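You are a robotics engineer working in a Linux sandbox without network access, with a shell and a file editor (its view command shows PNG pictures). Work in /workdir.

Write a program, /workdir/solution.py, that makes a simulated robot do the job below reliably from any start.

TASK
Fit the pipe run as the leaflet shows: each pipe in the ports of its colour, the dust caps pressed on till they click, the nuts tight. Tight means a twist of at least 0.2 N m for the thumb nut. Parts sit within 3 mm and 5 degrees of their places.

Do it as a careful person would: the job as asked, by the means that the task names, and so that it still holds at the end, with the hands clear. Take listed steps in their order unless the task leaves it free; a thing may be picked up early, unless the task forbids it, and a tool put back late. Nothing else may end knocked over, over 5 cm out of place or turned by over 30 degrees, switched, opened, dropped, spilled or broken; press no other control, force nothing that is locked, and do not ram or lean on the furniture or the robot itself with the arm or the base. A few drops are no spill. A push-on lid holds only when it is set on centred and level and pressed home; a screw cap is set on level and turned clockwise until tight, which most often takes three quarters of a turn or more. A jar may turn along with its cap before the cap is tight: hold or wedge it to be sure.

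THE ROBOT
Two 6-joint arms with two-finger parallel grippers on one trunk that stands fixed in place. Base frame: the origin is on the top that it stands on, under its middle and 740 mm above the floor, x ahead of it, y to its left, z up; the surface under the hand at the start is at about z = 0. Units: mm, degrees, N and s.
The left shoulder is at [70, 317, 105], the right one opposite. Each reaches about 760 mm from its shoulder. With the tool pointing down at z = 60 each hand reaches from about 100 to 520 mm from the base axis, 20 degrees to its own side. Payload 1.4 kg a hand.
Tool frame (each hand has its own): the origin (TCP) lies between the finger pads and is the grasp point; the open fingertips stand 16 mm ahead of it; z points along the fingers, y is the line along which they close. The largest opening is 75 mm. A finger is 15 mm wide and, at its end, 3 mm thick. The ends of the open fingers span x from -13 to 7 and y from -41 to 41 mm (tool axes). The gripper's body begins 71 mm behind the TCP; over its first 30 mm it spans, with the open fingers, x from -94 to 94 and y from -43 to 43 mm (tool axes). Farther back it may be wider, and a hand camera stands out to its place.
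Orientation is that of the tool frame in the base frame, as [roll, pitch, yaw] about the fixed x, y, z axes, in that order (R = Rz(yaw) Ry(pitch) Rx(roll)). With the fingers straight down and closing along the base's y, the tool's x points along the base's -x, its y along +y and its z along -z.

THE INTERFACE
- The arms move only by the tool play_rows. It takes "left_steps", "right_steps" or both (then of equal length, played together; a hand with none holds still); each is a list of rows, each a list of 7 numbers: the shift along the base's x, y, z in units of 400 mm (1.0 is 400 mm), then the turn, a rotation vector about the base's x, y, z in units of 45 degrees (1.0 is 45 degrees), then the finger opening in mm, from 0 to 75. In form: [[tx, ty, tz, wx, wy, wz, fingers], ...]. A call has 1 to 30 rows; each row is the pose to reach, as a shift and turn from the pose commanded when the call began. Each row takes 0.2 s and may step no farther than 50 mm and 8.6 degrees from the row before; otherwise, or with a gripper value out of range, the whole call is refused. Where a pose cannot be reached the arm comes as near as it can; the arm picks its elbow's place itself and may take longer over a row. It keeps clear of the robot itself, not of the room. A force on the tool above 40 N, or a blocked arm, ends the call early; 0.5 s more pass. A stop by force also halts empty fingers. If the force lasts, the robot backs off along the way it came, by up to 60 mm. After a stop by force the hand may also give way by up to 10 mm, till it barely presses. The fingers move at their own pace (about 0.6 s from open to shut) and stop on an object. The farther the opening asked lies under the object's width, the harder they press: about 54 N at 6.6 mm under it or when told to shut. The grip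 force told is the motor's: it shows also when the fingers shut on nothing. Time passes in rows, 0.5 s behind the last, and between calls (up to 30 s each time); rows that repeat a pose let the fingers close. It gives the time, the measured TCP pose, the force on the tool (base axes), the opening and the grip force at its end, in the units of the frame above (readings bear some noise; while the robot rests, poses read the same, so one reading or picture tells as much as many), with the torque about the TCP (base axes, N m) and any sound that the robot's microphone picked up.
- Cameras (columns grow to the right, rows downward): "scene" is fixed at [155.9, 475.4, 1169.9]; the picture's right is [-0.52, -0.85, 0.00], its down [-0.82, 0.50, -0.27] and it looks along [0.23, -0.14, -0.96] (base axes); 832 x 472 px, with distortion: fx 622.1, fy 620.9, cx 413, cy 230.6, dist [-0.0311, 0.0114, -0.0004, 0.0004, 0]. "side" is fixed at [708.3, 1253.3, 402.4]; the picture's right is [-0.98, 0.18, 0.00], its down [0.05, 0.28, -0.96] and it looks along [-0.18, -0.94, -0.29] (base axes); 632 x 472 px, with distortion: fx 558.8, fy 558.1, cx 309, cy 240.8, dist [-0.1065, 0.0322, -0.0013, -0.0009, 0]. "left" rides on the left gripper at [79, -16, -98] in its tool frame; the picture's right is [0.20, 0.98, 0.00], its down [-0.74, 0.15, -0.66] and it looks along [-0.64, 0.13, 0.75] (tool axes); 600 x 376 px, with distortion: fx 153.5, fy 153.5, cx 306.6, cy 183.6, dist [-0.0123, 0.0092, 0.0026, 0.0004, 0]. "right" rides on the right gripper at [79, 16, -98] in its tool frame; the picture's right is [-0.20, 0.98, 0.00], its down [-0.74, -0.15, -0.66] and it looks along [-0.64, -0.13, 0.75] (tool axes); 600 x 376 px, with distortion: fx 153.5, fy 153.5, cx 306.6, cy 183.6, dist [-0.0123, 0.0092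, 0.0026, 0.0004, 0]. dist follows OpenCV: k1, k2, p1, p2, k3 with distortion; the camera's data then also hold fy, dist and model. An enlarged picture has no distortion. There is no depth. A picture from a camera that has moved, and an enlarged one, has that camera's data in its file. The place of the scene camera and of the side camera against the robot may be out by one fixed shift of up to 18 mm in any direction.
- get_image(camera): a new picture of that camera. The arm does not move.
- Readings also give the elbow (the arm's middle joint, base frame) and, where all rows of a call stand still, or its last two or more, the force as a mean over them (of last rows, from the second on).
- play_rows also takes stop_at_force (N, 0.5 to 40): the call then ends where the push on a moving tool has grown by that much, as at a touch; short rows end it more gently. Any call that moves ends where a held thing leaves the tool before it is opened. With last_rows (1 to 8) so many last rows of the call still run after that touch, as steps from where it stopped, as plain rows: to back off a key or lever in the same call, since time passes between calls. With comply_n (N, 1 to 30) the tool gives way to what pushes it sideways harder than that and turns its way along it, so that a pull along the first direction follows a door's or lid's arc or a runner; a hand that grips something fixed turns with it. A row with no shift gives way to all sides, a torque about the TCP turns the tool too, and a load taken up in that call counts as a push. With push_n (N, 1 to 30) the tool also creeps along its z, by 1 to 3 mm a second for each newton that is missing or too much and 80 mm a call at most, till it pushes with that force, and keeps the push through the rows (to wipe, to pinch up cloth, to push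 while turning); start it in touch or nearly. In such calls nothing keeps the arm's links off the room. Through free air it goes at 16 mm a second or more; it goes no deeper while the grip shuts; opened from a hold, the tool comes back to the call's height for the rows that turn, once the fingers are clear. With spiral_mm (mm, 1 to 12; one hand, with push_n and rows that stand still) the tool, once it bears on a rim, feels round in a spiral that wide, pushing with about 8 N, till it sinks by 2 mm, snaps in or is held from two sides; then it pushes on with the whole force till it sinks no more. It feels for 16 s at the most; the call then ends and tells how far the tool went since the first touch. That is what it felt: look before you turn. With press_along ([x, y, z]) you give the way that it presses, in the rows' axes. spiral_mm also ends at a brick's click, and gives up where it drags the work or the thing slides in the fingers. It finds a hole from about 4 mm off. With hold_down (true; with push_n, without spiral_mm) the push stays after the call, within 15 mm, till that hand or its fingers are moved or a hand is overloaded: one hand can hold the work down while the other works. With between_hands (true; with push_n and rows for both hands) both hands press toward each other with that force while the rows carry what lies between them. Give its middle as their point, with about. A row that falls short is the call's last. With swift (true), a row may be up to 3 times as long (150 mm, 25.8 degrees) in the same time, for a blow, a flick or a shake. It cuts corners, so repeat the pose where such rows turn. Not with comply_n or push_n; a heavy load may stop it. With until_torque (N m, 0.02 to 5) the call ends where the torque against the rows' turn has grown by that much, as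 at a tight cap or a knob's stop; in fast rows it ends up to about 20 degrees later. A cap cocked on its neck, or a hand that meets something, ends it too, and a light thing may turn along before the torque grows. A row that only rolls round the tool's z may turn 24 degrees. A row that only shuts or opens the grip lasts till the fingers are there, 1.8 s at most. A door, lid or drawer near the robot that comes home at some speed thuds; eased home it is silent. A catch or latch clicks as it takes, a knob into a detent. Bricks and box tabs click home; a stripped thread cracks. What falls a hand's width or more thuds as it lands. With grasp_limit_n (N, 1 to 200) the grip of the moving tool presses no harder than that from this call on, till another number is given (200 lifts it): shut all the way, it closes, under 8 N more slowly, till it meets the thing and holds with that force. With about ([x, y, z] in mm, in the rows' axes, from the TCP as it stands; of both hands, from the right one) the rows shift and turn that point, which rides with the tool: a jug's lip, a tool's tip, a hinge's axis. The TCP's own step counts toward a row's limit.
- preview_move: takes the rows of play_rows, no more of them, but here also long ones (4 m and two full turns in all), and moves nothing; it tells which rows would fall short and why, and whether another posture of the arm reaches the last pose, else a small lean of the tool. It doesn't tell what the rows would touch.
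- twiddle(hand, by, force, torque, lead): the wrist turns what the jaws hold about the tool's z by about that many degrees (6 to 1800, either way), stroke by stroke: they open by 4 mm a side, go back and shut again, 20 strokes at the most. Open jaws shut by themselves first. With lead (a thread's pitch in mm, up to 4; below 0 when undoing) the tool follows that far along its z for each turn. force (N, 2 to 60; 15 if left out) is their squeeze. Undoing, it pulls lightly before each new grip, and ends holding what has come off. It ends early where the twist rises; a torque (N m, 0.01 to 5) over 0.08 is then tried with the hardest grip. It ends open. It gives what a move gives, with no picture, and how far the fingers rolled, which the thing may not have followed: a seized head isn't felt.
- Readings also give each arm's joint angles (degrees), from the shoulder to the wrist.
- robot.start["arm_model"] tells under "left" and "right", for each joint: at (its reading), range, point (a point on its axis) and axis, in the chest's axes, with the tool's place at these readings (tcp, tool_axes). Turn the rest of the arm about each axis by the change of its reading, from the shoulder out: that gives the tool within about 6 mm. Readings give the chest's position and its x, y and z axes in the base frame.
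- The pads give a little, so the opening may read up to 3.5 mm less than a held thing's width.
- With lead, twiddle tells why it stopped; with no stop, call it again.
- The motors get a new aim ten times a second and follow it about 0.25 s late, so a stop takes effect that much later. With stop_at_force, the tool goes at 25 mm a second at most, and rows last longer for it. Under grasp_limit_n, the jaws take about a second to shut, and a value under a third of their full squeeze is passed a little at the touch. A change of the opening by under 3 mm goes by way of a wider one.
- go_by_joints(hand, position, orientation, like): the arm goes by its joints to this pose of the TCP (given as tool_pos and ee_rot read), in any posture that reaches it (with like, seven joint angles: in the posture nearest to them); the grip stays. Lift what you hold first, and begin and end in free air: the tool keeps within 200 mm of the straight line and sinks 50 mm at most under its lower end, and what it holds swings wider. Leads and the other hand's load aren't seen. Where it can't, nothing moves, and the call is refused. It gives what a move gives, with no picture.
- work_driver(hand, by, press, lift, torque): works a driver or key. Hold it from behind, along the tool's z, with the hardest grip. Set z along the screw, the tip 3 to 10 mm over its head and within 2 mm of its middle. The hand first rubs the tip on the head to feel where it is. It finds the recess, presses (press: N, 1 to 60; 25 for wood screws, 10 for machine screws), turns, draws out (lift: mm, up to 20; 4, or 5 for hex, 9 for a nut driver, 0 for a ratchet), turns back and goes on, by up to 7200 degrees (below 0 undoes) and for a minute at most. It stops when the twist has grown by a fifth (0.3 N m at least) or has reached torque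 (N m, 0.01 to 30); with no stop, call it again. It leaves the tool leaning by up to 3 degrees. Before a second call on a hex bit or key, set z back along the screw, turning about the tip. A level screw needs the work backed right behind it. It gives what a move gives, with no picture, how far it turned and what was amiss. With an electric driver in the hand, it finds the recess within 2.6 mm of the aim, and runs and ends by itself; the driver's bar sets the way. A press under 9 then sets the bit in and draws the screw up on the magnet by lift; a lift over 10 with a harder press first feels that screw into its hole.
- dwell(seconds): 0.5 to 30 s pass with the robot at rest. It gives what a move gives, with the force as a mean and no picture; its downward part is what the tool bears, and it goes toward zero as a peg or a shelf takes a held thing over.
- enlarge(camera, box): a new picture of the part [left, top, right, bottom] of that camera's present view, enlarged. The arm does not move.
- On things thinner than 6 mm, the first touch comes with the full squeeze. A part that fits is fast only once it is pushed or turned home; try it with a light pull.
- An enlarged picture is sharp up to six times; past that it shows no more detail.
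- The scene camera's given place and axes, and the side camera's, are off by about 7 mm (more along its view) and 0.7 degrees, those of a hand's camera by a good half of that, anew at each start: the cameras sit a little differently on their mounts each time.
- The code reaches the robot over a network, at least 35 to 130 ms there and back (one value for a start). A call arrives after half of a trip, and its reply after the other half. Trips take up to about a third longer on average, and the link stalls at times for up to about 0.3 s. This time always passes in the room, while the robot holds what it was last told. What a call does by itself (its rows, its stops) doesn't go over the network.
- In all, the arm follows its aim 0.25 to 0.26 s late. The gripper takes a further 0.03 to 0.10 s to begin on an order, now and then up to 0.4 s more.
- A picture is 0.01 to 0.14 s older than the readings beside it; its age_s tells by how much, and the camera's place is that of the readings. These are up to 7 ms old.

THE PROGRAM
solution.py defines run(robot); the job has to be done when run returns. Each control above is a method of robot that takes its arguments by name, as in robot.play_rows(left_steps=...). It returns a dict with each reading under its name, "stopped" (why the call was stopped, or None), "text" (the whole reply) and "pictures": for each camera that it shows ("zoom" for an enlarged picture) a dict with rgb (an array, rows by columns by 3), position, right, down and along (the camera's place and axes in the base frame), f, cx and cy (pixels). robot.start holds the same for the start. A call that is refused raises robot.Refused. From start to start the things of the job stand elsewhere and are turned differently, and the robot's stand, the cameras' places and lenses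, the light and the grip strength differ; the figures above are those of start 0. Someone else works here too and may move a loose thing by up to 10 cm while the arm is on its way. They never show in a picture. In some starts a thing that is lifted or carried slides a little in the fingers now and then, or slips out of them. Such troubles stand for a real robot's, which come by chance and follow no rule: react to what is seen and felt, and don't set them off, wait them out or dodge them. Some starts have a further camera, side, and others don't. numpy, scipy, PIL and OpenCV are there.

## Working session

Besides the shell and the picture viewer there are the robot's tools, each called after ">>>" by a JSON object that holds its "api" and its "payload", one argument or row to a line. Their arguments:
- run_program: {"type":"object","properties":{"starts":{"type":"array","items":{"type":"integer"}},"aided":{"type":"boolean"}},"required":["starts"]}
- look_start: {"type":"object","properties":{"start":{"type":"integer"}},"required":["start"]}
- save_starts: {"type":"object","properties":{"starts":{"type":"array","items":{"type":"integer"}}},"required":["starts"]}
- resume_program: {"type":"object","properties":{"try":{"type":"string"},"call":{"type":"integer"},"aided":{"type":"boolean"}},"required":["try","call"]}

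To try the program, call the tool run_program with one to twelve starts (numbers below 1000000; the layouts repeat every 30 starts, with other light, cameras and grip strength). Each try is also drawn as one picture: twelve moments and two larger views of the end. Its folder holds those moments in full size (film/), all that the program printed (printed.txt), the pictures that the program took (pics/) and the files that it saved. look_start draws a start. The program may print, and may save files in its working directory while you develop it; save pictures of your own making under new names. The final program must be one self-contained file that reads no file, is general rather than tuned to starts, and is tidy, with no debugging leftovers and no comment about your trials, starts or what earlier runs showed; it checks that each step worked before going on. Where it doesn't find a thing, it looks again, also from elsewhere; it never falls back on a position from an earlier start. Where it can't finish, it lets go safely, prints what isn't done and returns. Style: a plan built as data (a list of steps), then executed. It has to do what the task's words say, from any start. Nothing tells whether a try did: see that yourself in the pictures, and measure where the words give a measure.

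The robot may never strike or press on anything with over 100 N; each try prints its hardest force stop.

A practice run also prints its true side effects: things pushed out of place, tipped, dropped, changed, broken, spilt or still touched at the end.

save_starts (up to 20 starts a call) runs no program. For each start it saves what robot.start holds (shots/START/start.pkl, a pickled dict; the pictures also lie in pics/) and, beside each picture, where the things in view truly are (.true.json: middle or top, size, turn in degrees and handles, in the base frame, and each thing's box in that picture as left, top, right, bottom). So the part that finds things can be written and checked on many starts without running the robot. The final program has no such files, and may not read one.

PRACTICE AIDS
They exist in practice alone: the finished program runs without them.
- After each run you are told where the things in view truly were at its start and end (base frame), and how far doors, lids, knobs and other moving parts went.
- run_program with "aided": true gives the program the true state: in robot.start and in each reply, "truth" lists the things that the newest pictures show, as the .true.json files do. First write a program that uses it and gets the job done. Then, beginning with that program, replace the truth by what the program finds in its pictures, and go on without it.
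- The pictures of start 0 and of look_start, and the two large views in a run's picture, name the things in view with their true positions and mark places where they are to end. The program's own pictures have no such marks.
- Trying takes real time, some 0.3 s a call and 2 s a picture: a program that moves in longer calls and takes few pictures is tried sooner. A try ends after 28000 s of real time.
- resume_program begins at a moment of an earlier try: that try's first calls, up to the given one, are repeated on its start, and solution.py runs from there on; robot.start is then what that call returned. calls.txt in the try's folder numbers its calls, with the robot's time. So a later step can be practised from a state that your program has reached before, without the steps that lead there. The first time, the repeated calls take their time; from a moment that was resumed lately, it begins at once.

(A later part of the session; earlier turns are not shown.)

>>> {"api": "run_program", "payload": {
  "starts": [0,1,3,5,7,9,10,11,12,13,14,17]
}}

```text
start 0: the program ran to its end; ended at 77 s after 59 calls; force stops 0; side effects: none; picture: runs/013_start0/film.png
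truly, at the start (base frame, mm): red banded pipe middle [626.0, 333.0, 23.0], turned -127.0 degrees; yellow banded pipe middle [681.0, 480.0, 27.0], turned -45.0 degrees; blue banded pipe middle [707.0, 506.0, 27.0], turned -45.0 degrees; green banded pipe middle [786.0, 585.0, 39.0], turned -45.0 degrees; purple banded pipe middle [759.0, 559.0, 39.0], turned -45.0 degrees; black clamp block middle [348.0, 188.0, 9.0], turned -140.0 degrees; black clamp block middle [371.0, -112.0, 9.0], turned -158.0 degrees; brown clamp block middle [196.0, 65.0, 12.0], turned 42.0 degrees; brown clamp block middle [371.0, 70.0, 12.0], turned -133.0 degrees; cream clamp block middle [190.0, 269.0, 8.0], turned 30.0 degrees; cream clamp block middle [443.0, 135.0, 8.0], turned 135.0 degrees; thumb nut middle [260.0, 416.0, 10.0], turned -60.0 degrees; thumb nut middle [307.0, -171.0, 10.0], turned -145.0 degrees; thumb nut middle [135.0, -69.0, 10.0], turned 145.0 degrees; thumb nut middle [252.0, 134.0, 10.0], turned -100.0 degrees; dust cap middle [122.0, 374.0, 9.0], turned -9.0 degrees
truly, at the end (base frame, mm): red banded pipe middle [626.0, 333.0, 23.0], turned -127.0 degrees; yellow banded pipe middle [681.0, 480.0, 27.0], turned -45.0 degrees; blue banded pipe middle [707.0, 506.0, 27.0], turned -45.0 degrees; green banded pipe middle [786.0, 585.0, 39.0], turned -45.0 degrees; purple banded pipe middle [759.0, 559.0, 39.0], turned -45.0 degrees; black clamp block middle [348.0, 188.0, 9.0], turned -140.0 degrees; black clamp block middle [371.0, -112.0, 9.0], turned -158.0 degrees; brown clamp block middle [196.0, 65.0, 12.0], turned 42.0 degrees; brown clamp block middle [371.0, 70.0, 12.0], turned -133.0 degrees; cream clamp block middle [190.0, 269.0, 8.0], turned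 30.0 degrees; cream clamp block middle [443.0, 135.0, 8.0], turned 135.0 degrees; thumb nut middle [260.0, 416.0, 10.0], turned -60.0 degrees; thumb nut middle [307.0, -171.0, 10.0], turned -145.0 degrees; thumb nut middle [135.0, -69.0, 10.0], turned 145.0 degrees; thumb nut middle [252.0, 134.0, 10.0], turned -100.0 degrees; dust cap middle [122.0, 374.0, 9.0], turned -9.0 degrees
Stopped, since no way found to bring the dust cap to its place.
Not done: press the dust caps on; lay the black blocks; plug in the short pipes; lay the brown blocks; plug in the long pipes; lay the cream blocks; tighten the thumb nuts.
0 76.9 39 189 2

start 1: the program ran to its end; ended at 707 s after 530 calls; force stops 0; side effects: none; picture: runs/013_start1/film.png
truly, at the start (base frame, mm): red banded pipe middle [342.0, 595.0, 27.0], turned 0.0 degrees; yellow banded pipe middle [226.0, 455.0, 23.0], turned 6.0 degrees; blue banded pipe middle [342.0, 558.0, 27.0], turned 0.0 degrees; green banded pipe middle [342.0, 669.0, 39.0], turned 0.0 degrees; purple banded pipe middle [342.0, 632.0, 39.0], turned 0.0 degrees; black clamp block middle [242.0, 0.0, 9.0], turned 178.0 degrees; black clamp block middle [401.0, 31.0, 9.0], turned -103.0 degrees; brown clamp block middle [135.0, -180.0, 12.0], turned -87.0 degrees; brown clamp block middle [419.0, 230.0, 12.0], turned 179.0 degrees; cream clamp block middle [84.0, 159.0, 8.0], turned -129.0 degrees; cream clamp block middle [358.0, -29.0, 8.0], turned -92.0 degrees; thumb nut middle [65.0, -57.0, 10.0], turned 111.0 degrees; thumb nut middle [391.0, -223.0, 10.0], turned -130.0 degrees; thumb nut middle [395.0, -96.0, 10.0], turned 103.0 degrees; thumb nut middle [569.0, -7.0, 10.0], turned 68.0 degrees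; dust cap middle [514.0, -92.0, 9.0], turned 143.0 degrees
truly, at the end (base frame, mm): red banded pipe middle [342.0, 611.0, 22.0], turned 0.0 degrees; yellow banded pipe middle [306.0, 280.0, 43.0], turned -90.0 degrees; blue banded pipe middle [336.0, 280.0, 43.0], turned -90.0 degrees; green banded pipe middle [342.0, 669.0, 39.0], turned 0.0 degrees; purple banded pipe middle [342.0, 632.0, 39.0], turned 0.0 degrees; black clamp block middle [306.0, 324.0, 49.0], turned -90.0 degrees; black clamp block middle [306.0, 235.0, 49.0], turned -90.0 degrees; brown clamp block middle [135.0, -180.0, 12.0], turned -87.0 degrees; brown clamp block middle [419.0, 230.0, 12.0], turned 179.0 degrees; cream clamp block middle [84.0, 159.0, 8.0], turned -129.0 degrees; cream clamp block middle [358.0, -29.0, 8.0], turned -92.0 degrees; thumb nut middle [65.0, -57.0, 10.0], turned 111.0 degrees; thumb nut middle [391.0, -223.0, 10.0], turned -130.0 degrees; thumb nut middle [395.0, -96.0, 10.0], turned 103.0 degrees; thumb nut middle [569.0, -7.0, 10.0], turned 68.0 degrees; dust cap middle [246.0, 132.0, 43.0], turned -177.0 degrees
Stopped, since no way found to bring the red pipe to its place.
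Not done: plug in the short pipes; lay the brown blocks; plug in the long pipes; lay the cream blocks; tighten the thumb nuts.
8 707.3 169 1178 4

start 3: the program ran to its end; ended at 1642 s after 975 calls; force stops 0; side effects: none; picture: runs/013_start3/film.png
truly, at the start (base frame, mm): red banded pipe middle [429.0, 243.0, 23.0], turned 163.0 degrees; yellow banded pipe middle [257.0, -54.0, 25.0], turned -156.0 degrees; blue banded pipe middle [342.0, 58.0, 27.0], turned 0.0 degrees; green banded pipe middle [342.0, 169.0, 39.0], turned 0.0 degrees; purple banded pipe middle [342.0, 132.0, 39.0], turned 0.0 degrees; black clamp block middle [261.0, -469.0, 9.0], turned -110.0 degrees; black clamp block middle [320.0, -590.0, 9.0], turned 180.0 degrees; brown clamp block middle [101.0, -427.0, 12.0], turned -104.0 degrees; brown clamp block middle [450.0, -532.0, 12.0], turned -94.0 degrees; cream clamp block middle [143.0, -569.0, 8.0], turned 20.0 degrees; cream clamp block middle [507.0, -653.0, 8.0], turned -149.0 degrees; thumb nut middle [414.0, -707.0, 10.0], turned 152.0 degrees; thumb nut middle [342.0, -706.0, 10.0], turned 92.0 degrees; thumb nut middle [182.0, -286.0, 10.0], turned -157.0 degrees; thumb nut middle [422.0, -400.0, 10.0], turned -28.0 degrees; dust cap middle [152.0, -674.0, 9.0], turned 24.0 degrees
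truly, at the end (base frame, mm): red banded pipe middle [277.0, -220.0, 43.0], turned 90.0 degrees; yellow banded pipe middle [308.0, -220.0, 43.0], turned -90.0 degrees; blue banded pipe middle [337.0, -220.0, 43.0], turned -90.0 degrees; green banded pipe middle [292.0, -219.0, 55.0], turned -90.0 degrees; purple banded pipe middle [322.0, -220.0, 55.0], turned -90.0 degrees; black clamp block middle [308.0, -175.0, 49.0], turned -90.0 degrees; black clamp block middle [308.0, -265.0, 49.0], turned -90.0 degrees; brown clamp block middle [307.0, -174.0, 70.0], turned -90.0 degrees; brown clamp block middle [307.0, -265.0, 70.0], turned -90.0 degrees; cream clamp block middle [306.0, -176.0, 90.0], turned 90.0 degrees; cream clamp block middle [306.0, -265.0, 90.0], turned -90.0 degrees; thumb nut middle [251.0, -175.0, 108.0], turned -134.0 degrees; thumb nut middle [363.0, -265.0, 108.0], turned 149.0 degrees; thumb nut middle [251.0, -265.0, 115.0], turned -165.0 degrees; thumb nut middle [363.0, -175.0, 108.0], turned -5.0 degrees; dust cap middle [246.0, -72.0, 43.0], turned -148.0 degrees
Stopped, since the thumb nut does not go down tight.
While standing back: the right arm cannot go straight on.
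Not done: tighten the thumb nuts.
18 1642.1 236 2472 4

start 5: the program ran to its end; ended at 1224 s after 805 calls; force stops 0; side effects: none; picture: runs/013_start5/film.png
truly, at the start (base frame, mm): red banded pipe middle [326.0, 159.0, 24.0], turned -12.0 degrees; yellow banded pipe middle [342.0, 221.0, 27.0], turned 0.0 degrees; blue banded pipe middle [342.0, 258.0, 27.0], turned 0.0 degrees; green banded pipe middle [342.0, 369.0, 39.0], turned 0.0 degrees; purple banded pipe middle [342.0, 332.0, 39.0], turned 0.0 degrees; black clamp block middle [435.0, -21.0, 9.0], turned -174.0 degrees; black clamp block middle [423.0, -248.0, 9.0], turned -90.0 degrees; brown clamp block middle [318.0, -349.0, 12.0], turned 171.0 degrees; brown clamp block middle [449.0, -292.0, 12.0], turned -85.0 degrees; cream clamp block middle [154.0, -490.0, 8.0], turned 28.0 degrees; cream clamp block middle [72.0, -131.0, 8.0], turned -60.0 degrees; thumb nut middle [443.0, -161.0, 10.0], turned 71.0 degrees; thumb nut middle [122.0, -232.0, 10.0], turned -27.0 degrees; thumb nut middle [245.0, -254.0, 10.0], turned -93.0 degrees; thumb nut middle [525.0, -395.0, 10.0], turned -108.0 degrees; dust cap middle [444.0, -208.0, 9.0], turned -123.0 degrees
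truly, at the end (base frame, mm): red banded pipe middle [277.0, -20.0, 43.0], turned -90.0 degrees; yellow banded pipe middle [307.0, -20.0, 43.0], turned -90.0 degrees; blue banded pipe middle [337.0, -20.0, 43.0], turned -90.0 degrees; green banded pipe middle [293.0, -20.0, 55.0], turned -90.0 degrees; purple banded pipe middle [322.0, -20.0, 55.0], turned -90.0 degrees; black clamp block middle [307.0, 26.0, 49.0], turned -90.0 degrees; black clamp block middle [307.0, -65.0, 49.0], turned -90.0 degrees; brown clamp block middle [308.0, -65.0, 70.0], turned 90.0 degrees; brown clamp block middle [308.0, 25.0, 70.0], turned -90.0 degrees; cream clamp block middle [307.0, -65.0, 90.0], turned 90.0 degrees; cream clamp block middle [307.0, 25.0, 90.0], turned -90.0 degrees; thumb nut middle [443.0, -161.0, 10.0], turned 71.0 degrees; thumb nut middle [363.0, 25.0, 108.0], turned -47.0 degrees; thumb nut middle [525.0, -395.0, 10.0], turned -108.0 degrees; dust cap middle [246.0, -168.0, 43.0], turned -163.0 degrees; dust cap middle [368.0, -168.0, 43.0], turned 76.0 degrees
Stopped, since the thumb nut does not go down tight.
Not done: tighten the thumb nuts.
15 1224.3 210 1892 4

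start 7: the program ran to its end; ended at 1446 s after 934 calls; force stops 0; side effects: none; picture: runs/013_start7/film.png
truly, at the start (base frame, mm): red banded pipe middle [238.0, 790.0, 23.0], turned -170.0 degrees; yellow banded pipe middle [342.0, 521.0, 27.0], turned 0.0 degrees; blue banded pipe middle [439.0, 374.0, 23.0], turned 75.0 degrees; green banded pipe middle [342.0, 669.0, 39.0], turned 0.0 degrees; purple banded pipe middle [342.0, 632.0, 39.0], turned 0.0 degrees; black clamp block middle [147.0, -12.0, 9.0], turned -110.0 degrees; black clamp block middle [419.0, 110.0, 9.0], turned -175.0 degrees; brown clamp block middle [356.0, -249.0, 12.0], turned -173.0 degrees; brown clamp block middle [459.0, -6.0, 12.0], turned -94.0 degrees; cream clamp block middle [278.0, -64.0, 8.0], turned 2.0 degrees; cream clamp block middle [410.0, -65.0, 8.0], turned -80.0 degrees; thumb nut middle [155.0, 277.0, 10.0], turned -94.0 degrees; thumb nut middle [173.0, 95.0, 10.0], turned -52.0 degrees; thumb nut middle [125.0, -186.0, 10.0], turned -87.0 degrees; thumb nut middle [265.0, -175.0, 10.0], turned -170.0 degrees; dust cap middle [404.0, -121.0, 9.0], turned 128.0 degrees
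truly, at the end (base frame, mm): red banded pipe middle [277.0, 280.0, 43.0], turned 90.0 degrees; yellow banded pipe middle [307.0, 280.0, 43.0], turned -90.0 degrees; blue banded pipe middle [337.0, 280.0, 43.0], turned -90.0 degrees; green banded pipe middle [292.0, 280.0, 55.0], turned -90.0 degrees; purple banded pipe middle [322.0, 280.0, 55.0], turned -90.0 degrees; black clamp block middle [307.0, 325.0, 49.0], turned -90.0 degrees; black clamp block middle [307.0, 235.0, 49.0], turned -90.0 degrees; brown clamp block middle [307.0, 235.0, 70.0], turned 90.0 degrees; brown clamp block middle [307.0, 324.0, 70.0], turned -90.0 degrees; cream clamp block middle [306.0, 324.0, 90.0], turned 90.0 degrees; cream clamp block middle [306.0, 236.0, 90.0], turned -90.0 degrees; thumb nut middle [155.0, 277.0, 10.0], turned -94.0 degrees; thumb nut middle [363.0, 325.0, 108.0], turned -7.0 degrees; thumb nut middle [125.0, -186.0, 10.0], turned -87.0 degrees; thumb nut middle [363.0, 235.0, 108.0], turned -97.0 degrees; dust cap middle [368.0, 428.0, 43.0], turned -163.0 degrees
Stopped, since the thumb nut does not go down tight.
Not done: tighten the thumb nuts.
16 1446.2 232 2217 4

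start 9: the program ran to its end; ended at 1715 s after 1076 calls; force stops 0; side effects: none; picture: runs/013_start9/film.png
truly, at the start (base frame, mm): red banded pipe middle [248.0, 618.0, 23.0], turned -159.0 degrees; yellow banded pipe middle [342.0, 371.0, 27.0], turned 0.0 degrees; blue banded pipe middle [330.0, 269.0, 25.0], turned 148.0 degrees; green banded pipe middle [342.0, 519.0, 39.0], turned 0.0 degrees; purple banded pipe middle [342.0, 482.0, 39.0], turned 0.0 degrees; black clamp block middle [424.0, -410.0, 9.0], turned 116.0 degrees; black clamp block middle [470.0, -109.0, 9.0], turned 88.0 degrees; brown clamp block middle [249.0, -378.0, 12.0], turned 1.0 degrees; brown clamp block middle [589.0, -217.0, 12.0], turned -90.0 degrees; cream clamp block middle [125.0, 0.0, 8.0], turned -13.0 degrees; cream clamp block middle [310.0, -167.0, 8.0], turned 120.0 degrees; thumb nut middle [451.0, -301.0, 10.0], turned -65.0 degrees; thumb nut middle [195.0, 109.0, 10.0], turned 67.0 degrees; thumb nut middle [444.0, -47.0, 10.0], turned -66.0 degrees; thumb nut middle [346.0, -67.0, 10.0], turned -50.0 degrees; dust cap middle [337.0, -288.0, 9.0], turned -2.0 degrees
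truly, at the end (base frame, mm): red banded pipe middle [277.0, 129.0, 43.0], turned 90.0 degrees; yellow banded pipe middle [307.0, 130.0, 43.0], turned -90.0 degrees; blue banded pipe middle [337.0, 129.0, 43.0], turned 90.0 degrees; green banded pipe middle [292.0, 129.0, 55.0], turned -90.0 degrees; purple banded pipe middle [322.0, 131.0, 55.0], turned -90.0 degrees; black clamp block middle [307.0, 85.0, 49.0], turned 90.0 degrees; black clamp block middle [308.0, 176.0, 49.0], turned 90.0 degrees; brown clamp block middle [308.0, 85.0, 70.0], turned -90.0 degrees; brown clamp block middle [308.0, 176.0, 70.0], turned -90.0 degrees; cream clamp block middle [307.0, 176.0, 90.0], turned 90.0 degrees; cream clamp block middle [307.0, 84.0, 90.0], turned 90.0 degrees; thumb nut middle [451.0, -301.0, 10.0], turned -65.0 degrees; thumb nut middle [363.0, 175.0, 108.0], turned -54.0 degrees; thumb nut middle [363.0, 85.0, 108.0], turned -80.0 degrees; thumb nut middle [330.0, 9.0, 47.0], turned 108.0 degrees; dust cap middle [246.0, -18.0, 43.0], turned 48.0 degrees
Stopped, since the thumb nut does not go down tight.
Not done: tighten the thumb nuts.
16 1714.6 282 2631 6

start 10: the program ran to its end; ended at 1519 s after 1123 calls; force stops 0; side effects: none; picture: runs/013_start10/film.png
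truly, at the start (base frame, mm): red banded pipe middle [256.0, -88.0, 25.0], turned -146.0 degrees; yellow banded pipe middle [356.0, 229.0, 23.0], turned -18.0 degrees; blue banded pipe middle [342.0, 58.0, 27.0], turned 0.0 degrees; green banded pipe middle [342.0, 169.0, 39.0], turned 0.0 degrees; purple banded pipe middle [342.0, 132.0, 39.0], turned 0.0 degrees; black clamp block middle [154.0, -432.0, 9.0], turned -100.0 degrees; black clamp block middle [496.0, -735.0, 9.0], turned 61.0 degrees; brown clamp block middle [257.0, -502.0, 12.0], turned -90.0 degrees; brown clamp block middle [432.0, -421.0, 12.0], turned 156.0 degrees; cream clamp block middle [72.0, -584.0, 8.0], turned 180.0 degrees; cream clamp block middle [322.0, -567.0, 8.0], turned -97.0 degrees; thumb nut middle [156.0, -367.0, 10.0], turned -117.0 degrees; thumb nut middle [266.0, -627.0, 10.0], turned -135.0 degrees; thumb nut middle [362.0, -650.0, 10.0], turned 116.0 degrees; thumb nut middle [464.0, -646.0, 10.0], turned 36.0 degrees; dust cap middle [281.0, -681.0, 9.0], turned 141.0 degrees
truly, at the end (base frame, mm): red banded pipe middle [277.0, -220.0, 43.0], turned -90.0 degrees; yellow banded pipe middle [307.0, -219.0, 43.0], turned -90.0 degrees; blue banded pipe middle [337.0, -220.0, 43.0], turned -90.0 degrees; green banded pipe middle [292.0, -220.0, 55.0], turned -90.0 degrees; purple banded pipe middle [323.0, -220.0, 55.0], turned 90.0 degrees; black clamp block middle [308.0, -174.0, 49.0], turned -90.0 degrees; black clamp block middle [307.0, -264.0, 49.0], turned 90.0 degrees; brown clamp block middle [308.0, -175.0, 70.0], turned -90.0 degrees; brown clamp block middle [308.0, -264.0, 70.0], turned -90.0 degrees; cream clamp block middle [308.0, -175.0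, 90.0], turned -90.0 degrees; cream clamp block middle [308.0, -264.0, 90.0], turned -90.0 degrees; thumb nut middle [156.0, -367.0, 10.0], turned -117.0 degrees; thumb nut middle [363.0, -175.0, 108.0], turned -75.0 degrees; thumb nut middle [362.0, -650.0, 10.0], turned 116.0 degrees; thumb nut middle [464.0, -646.0, 10.0], turned 36.0 degrees; dust cap middle [246.0, -72.0, 43.0], turned -39.0 degrees
Stopped, since the thumb nut does not go down tight.
Not done: tighten the thumb nuts.
15 1519.3 284 2404 6

start 11: the program ran to its end; ended at 1098 s after 820 calls; force stops 0; side effects: none; picture: runs/013_start11/film.png
truly, at the start (base frame, mm): red banded pipe middle [331.0, 858.0, 23.0], turned 22.0 degrees; yellow banded pipe middle [241.0, 496.0, 25.0], turned 53.0 degrees; blue banded pipe middle [342.0, 658.0, 27.0], turned 0.0 degrees; green banded pipe middle [342.0, 769.0, 39.0], turned 0.0 degrees; purple banded pipe middle [342.0, 732.0, 39.0], turned 0.0 degrees; black clamp block middle [261.0, 143.0, 9.0], turned -89.0 degrees; black clamp block middle [446.0, 139.0, 9.0], turned -89.0 degrees; brown clamp block middle [36.0, 136.0, 12.0], turned -131.0 degrees; brown clamp block middle [447.0, 97.0, 12.0], turned -91.0 degrees; cream clamp block middle [214.0, 13.0, 8.0], turned -14.0 degrees; cream clamp block middle [409.0, -45.0, 8.0], turned 95.0 degrees; thumb nut middle [321.0, -117.0, 10.0], turned -31.0 degrees; thumb nut middle [176.0, -101.0, 10.0], turned 115.0 degrees; thumb nut middle [585.0, 14.0, 10.0], turned 141.0 degrees; thumb nut middle [185.0, 283.0, 10.0], turned -3.0 degrees; dust cap middle [180.0, 237.0, 9.0], turned 118.0 degrees
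truly, at the end (base frame, mm): red banded pipe middle [277.0, 379.0, 43.0], turned 90.0 degrees; yellow banded pipe middle [307.0, 379.0, 43.0], turned 90.0 degrees; blue banded pipe middle [337.0, 380.0, 43.0], turned -90.0 degrees; green banded pipe middle [292.0, 379.0, 55.0], turned 90.0 degrees; purple banded pipe middle [322.0, 380.0, 55.0], turned 90.0 degrees; black clamp block middle [307.0, 424.0, 49.0], turned -90.0 degrees; black clamp block middle [308.0, 335.0, 49.0], turned -89.0 degrees; brown clamp block middle [307.0, 424.0, 70.0], turned -90.0 degrees; brown clamp block middle [307.0, 335.0, 70.0], turned -90.0 degrees; cream clamp block middle [307.0, 424.0, 90.0], turned 90.0 degrees; cream clamp block middle [307.0, 334.0, 90.0], turned 90.0 degrees; thumb nut middle [321.0, -117.0, 10.0], turned -31.0 degrees; thumb nut middle [176.0, -101.0, 10.0], turned 115.0 degrees; thumb nut middle [585.0, 14.0, 10.0], turned 141.0 degrees; thumb nut middle [185.0, 283.0, 10.0], turned -3.0 degrees; dust cap middle [368.0, 528.0, 43.0], turned 118.0 degrees
Stopped, since the thumb nut is not where it was.
Not done: tighten the thumb nuts.
15 1097.5 250 1794 10

start 12: the program ran to its end; ended at 1723 s after 1057 calls; force stops 0; side effects: none; picture: runs/013_start12/film.png
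truly, at the start (base frame, mm): red banded pipe middle [333.0, 681.0, 23.0], turned 5.0 degrees; yellow banded pipe middle [442.0, 178.0, 23.0], turned -99.0 degrees; blue banded pipe middle [342.0, 458.0, 27.0], turned 0.0 degrees; green banded pipe middle [342.0, 569.0, 39.0], turned 0.0 degrees; purple banded pipe middle [342.0, 532.0, 39.0], turned 0.0 degrees; black clamp block middle [159.0, -359.0, 9.0], turned -11.0 degrees; black clamp block middle [393.0, -17.0, 9.0], turned -90.0 degrees; brown clamp block middle [274.0, -349.0, 12.0], turned 57.0 degrees; brown clamp block middle [403.0, -91.0, 12.0], turned 93.0 degrees; cream clamp block middle [132.0, 15.0, 8.0], turned -57.0 degrees; cream clamp block middle [396.0, -176.0, 8.0], turned -58.0 degrees; thumb nut middle [280.0, -265.0, 10.0], turned 91.0 degrees; thumb nut middle [565.0, -209.0, 10.0], turned 116.0 degrees; thumb nut middle [531.0, -348.0, 10.0], turned 78.0 degrees; thumb nut middle [171.0, -81.0, 10.0], turned 61.0 degrees; dust cap middle [248.0, -116.0, 9.0], turned 63.0 degrees
truly, at the end (base frame, mm): red banded pipe middle [277.0, 181.0, 43.0], turned -90.0 degrees; yellow banded pipe middle [307.0, 179.0, 43.0], turned -90.0 degrees; blue banded pipe middle [337.0, 180.0, 43.0], turned -90.0 degrees; green banded pipe middle [292.0, 180.0, 55.0], turned -90.0 degrees; purple banded pipe middle [322.0, 179.0, 55.0], turned -90.0 degrees; black clamp block middle [307.0, 135.0, 49.0], turned 90.0 degrees; black clamp block middle [307.0, 226.0, 49.0], turned -90.0 degrees; brown clamp block middle [308.0, 135.0, 70.0], turned -90.0 degrees; brown clamp block middle [307.0, 225.0, 70.0], turned 90.0 degrees; cream clamp block middle [307.0, 226.0, 90.0], turned 90.0 degrees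; cream clamp block middle [307.0, 134.0, 90.0], turned -90.0 degrees; thumb nut middle [363.0, 135.0, 108.0], turned 150.0 degrees; thumb nut middle [565.0, -209.0, 10.0], turned 116.0 degrees; thumb nut middle [531.0, -348.0, 10.0], turned 78.0 degrees; thumb nut middle [363.0, 225.0, 108.0], turned 90.0 degrees; dust cap middle [246.0, 328.0, 43.0], turned 23.0 degrees
Stopped, since the thumb nut does not go down tight.
Not done: tighten the thumb nuts.
16 1723.1 247 2543 6

start 13: the program ran to its end; ended at 1208 s after 929 calls; force stops 0; side effects: none; picture: runs/013_start13/film.png
truly, at the start (base frame, mm): red banded pipe middle [253.0, 309.0, 25.0], turned -134.0 degrees; yellow banded pipe middle [342.0, 421.0, 27.0], turned 0.0 degrees; blue banded pipe middle [342.0, 458.0, 27.0], turned 0.0 degrees; green banded pipe middle [342.0, 569.0, 39.0], turned 0.0 degrees; purple banded pipe middle [342.0, 532.0, 39.0], turned 0.0 degrees; black clamp block middle [101.0, 22.0, 9.0], turned -153.0 degrees; black clamp block middle [375.0, -72.0, 9.0], turned -167.0 degrees; brown clamp block middle [256.0, -107.0, 12.0], turned -85.0 degrees; brown clamp block middle [502.0, -118.0, 12.0], turned -89.0 degrees; cream clamp block middle [28.0, -134.0, 8.0], turned -81.0 degrees; cream clamp block middle [425.0, -337.0, 8.0], turned -4.0 degrees; thumb nut middle [242.0, -165.0, 10.0], turned 130.0 degrees; thumb nut middle [351.0, -309.0, 10.0], turned 172.0 degrees; thumb nut middle [284.0, -298.0, 10.0], turned 94.0 degrees; thumb nut middle [524.0, -252.0, 10.0], turned 12.0 degrees; dust cap middle [133.0, -133.0, 9.0], turned -49.0 degrees
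truly, at the end (base frame, mm): red banded pipe middle [277.0, 181.0, 43.0], turned 90.0 degrees; yellow banded pipe middle [307.0, 180.0, 43.0], turned -90.0 degrees; blue banded pipe middle [337.0, 180.0, 43.0], turned -90.0 degrees; green banded pipe middle [292.0, 180.0, 55.0], turned -90.0 degrees; purple banded pipe middle [322.0, 179.0, 55.0], turned -90.0 degrees; black clamp block middle [307.0, 136.0, 49.0], turned -90.0 degrees; black clamp block middle [306.0, 225.0, 49.0], turned -90.0 degrees; brown clamp block middle [307.0, 225.0, 70.0], turned -90.0 degrees; brown clamp block middle [307.0, 136.0, 70.0], turned 90.0 degrees; cream clamp block middle [307.0, 134.0, 90.0], turned 90.0 degrees; cream clamp block middle [306.0, 226.0, 90.0], turned -90.0 degrees; thumb nut middle [363.0, 225.0, 115.0], turned 113.0 degrees; thumb nut middle [351.0, -309.0, 10.0], turned 172.0 degrees; thumb nut middle [284.0, -298.0, 10.0], turned 94.0 degrees; thumb nut middle [524.0, -252.0, 10.0], turned 12.0 degrees; dust cap middle [368.0, 328.0, 43.0], turned -38.0 degrees
Stopped, since the thumb nut does not go down tight.
Not done: tighten the thumb nuts.
15 1208.4 267 1895 6

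start 14: the program ran to its end; ended at 660 s after 473 calls; force stops 0; side effects: none; picture: runs/013_start14/film.png
truly, at the start (base frame, mm): red banded pipe middle [342.0, 195.0, 27.0], turned 0.0 degrees; yellow banded pipe middle [342.0, 121.0, 27.0], turned 0.0 degrees; blue banded pipe middle [344.0, 52.0, 25.0], turned 172.0 degrees; green banded pipe middle [342.0, 269.0, 39.0], turned 0.0 degrees; purple banded pipe middle [342.0, 232.0, 39.0], turned 0.0 degrees; black clamp block middle [162.0, -306.0, 9.0], turned -161.0 degrees; black clamp block middle [440.0, -124.0, 9.0], turned -22.0 degrees; brown clamp block middle [257.0, -402.0, 12.0], turned -90.0 degrees; brown clamp block middle [425.0, -348.0, 12.0], turned -2.0 degrees; cream clamp block middle [228.0, -468.0, 8.0], turned -92.0 degrees; cream clamp block middle [448.0, -610.0, 8.0], turned -83.0 degrees; thumb nut middle [311.0, -548.0, 10.0], turned 161.0 degrees; thumb nut middle [451.0, -222.0, 10.0], turned -1.0 degrees; thumb nut middle [110.0, -447.0, 10.0], turned -17.0 degrees; thumb nut middle [417.0, -525.0, 10.0], turned 28.0 degrees; dust cap middle [123.0, -533.0, 9.0], turned 83.0 degrees
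truly, at the end (base frame, mm): red banded pipe middle [342.0, 195.0, 27.0], turned 0.0 degrees; yellow banded pipe middle [307.0, -119.0, 43.0], turned -90.0 degrees; blue banded pipe middle [296.0, 437.0, 6.0], turned -122.0 degrees; green banded pipe middle [342.0, 269.0, 39.0], turned 0.0 degrees; purple banded pipe middle [342.0, 232.0, 39.0], turned 0.0 degrees; black clamp block middle [307.0, -164.0, 49.0], turned -90.0 degrees; black clamp block middle [307.0, -76.0, 49.0], turned -90.0 degrees; brown clamp block middle [257.0, -402.0, 12.0], turned -90.0 degrees; brown clamp block middle [425.0, -348.0, 12.0], turned -2.0 degrees; cream clamp block middle [228.0, -468.0, 8.0], turned -92.0 degrees; cream clamp block middle [448.0, -610.0, 8.0], turned -83.0 degrees; thumb nut middle [311.0, -548.0, 10.0], turned 161.0 degrees; thumb nut middle [451.0, -222.0, 10.0], turned -1.0 degrees; thumb nut middle [110.0, -447.0, 10.0], turned -17.0 degrees; thumb nut middle [417.0, -525.0, 10.0], turned 28.0 degrees; dust cap middle [368.0, 28.0, 43.0], turned -117.0 degrees
Stopped, since something is in the way of the fingers at the blue pipe.
Not done: plug in the short pipes; lay the brown blocks; plug in the long pipes; lay the cream blocks; tighten the thumb nuts.
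7 659.7 149 1072 8

start 17: the program ran to its end; ended at 1607 s after 1018 calls; force stops 0; side effects: none; picture: runs/013_start17/film.png
truly, at the start (base frame, mm): red banded pipe middle [342.0, 395.0, 27.0], turned 0.0 degrees; yellow banded pipe middle [342.0, 321.0, 27.0], turned 0.0 degrees; blue banded pipe middle [342.0, 358.0, 27.0], turned 0.0 degrees; green banded pipe middle [342.0, 469.0, 39.0], turned 0.0 degrees; purple banded pipe middle [342.0, 432.0, 39.0], turned 0.0 degrees; black clamp block middle [217.0, -468.0, 9.0], turned 141.0 degrees; black clamp block middle [419.0, 15.0, 9.0], turned 5.0 degrees; brown clamp block middle [55.0, -150.0, 12.0], turned -162.0 degrees; brown clamp block middle [329.0, -135.0, 12.0], turned 101.0 degrees; cream clamp block middle [393.0, -235.0, 8.0], turned -73.0 degrees; cream clamp block middle [310.0, -353.0, 8.0], turned 92.0 degrees; thumb nut middle [279.0, -233.0, 10.0], turned 11.0 degrees; thumb nut middle [208.0, -135.0, 10.0], turned -154.0 degrees; thumb nut middle [209.0, -379.0, 10.0], turned 95.0 degrees; thumb nut middle [520.0, -350.0, 10.0], turned -30.0 degrees; dust cap middle [150.0, -1.0, 9.0], turned 100.0 degrees
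truly, at the end (base frame, mm): red banded pipe middle [277.0, 80.0, 43.0], turned -90.0 degrees; yellow banded pipe middle [307.0, 81.0, 43.0], turned -90.0 degrees; blue banded pipe middle [337.0, 80.0, 43.0], turned -90.0 degrees; green banded pipe middle [292.0, 80.0, 55.0], turned -90.0 degrees; purple banded pipe middle [322.0, 79.0, 55.0], turned -90.0 degrees; black clamp block middle [307.0, 126.0, 49.0], turned -90.0 degrees; black clamp block middle [307.0, 36.0, 49.0], turned 90.0 degrees; brown clamp block middle [307.0, 36.0, 70.0], turned -90.0 degrees; brown clamp block middle [307.0, 126.0, 70.0], turned 90.0 degrees; cream clamp block middle [307.0, 34.0, 90.0], turned -90.0 degrees; cream clamp block middle [308.0, 125.0, 90.0], turned 90.0 degrees; thumb nut middle [363.0, 35.0, 108.0], turned 23.0 degrees; thumb nut middle [363.0, 125.0, 108.0], turned -141.0 degrees; thumb nut middle [209.0, -379.0, 10.0], turned 95.0 degrees; thumb nut middle [520.0, -350.0, 10.0], turned -30.0 degrees; dust cap middle [368.0, 228.0, 43.0], turned 158.0 degrees
Stopped, since the thumb nut does not go down tight.
Not done: tighten the thumb nuts.
16 1606.8 250 2351 8
```

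```bash
cd /workdir && ls && ls src && wc -l src/*
```

```text
build.py
cal.pkl
cal2_0.pkl
cal2_11.pkl
cal2_13.pkl
cal2_18.pkl
cal2_2.pkl
cams.pkl
dev.py
e2.py
e3.py
e4.py
e5.py
e6.py
e7.py
ed.py
finger.pkl
geo0.py
mock.py
mont.py
mv.py
pics
runs
shots
solution.py
src
start0
t1.py
t10.py
t11.py
t12.py
t13.py
t14.py
t15.py
t16.py
t17.py
t18.py
t19.py
t2.py
t20.py
t21.py
t22.py
t23.py
t24.py
t25.py
t26.py
t27.py
t28.py
t29.py
t3.py
t30.py
t31.py
t4.py
t5.py
t6.py
t7.py
t8.py
t9.py
truth.py
v
view.py
a_geom.py
b_vision.py
c_models.py
d_world.py
e_space.py
f_arm.py
g_see.py
h_plan.py
i_skills.py
y_dbg.py
z_run.py
   162 src/a_geom.py
   399 src/b_vision.py
   223 src/c_models.py
   118 src/d_world.py
   125 src/e_space.py
   191 src/f_arm.py
   235 src/g_see.py
   176 src/h_plan.py
   429 src/i_skills.py
    84 src/y_dbg.py
    36 src/z_run.py
  2178 total
```

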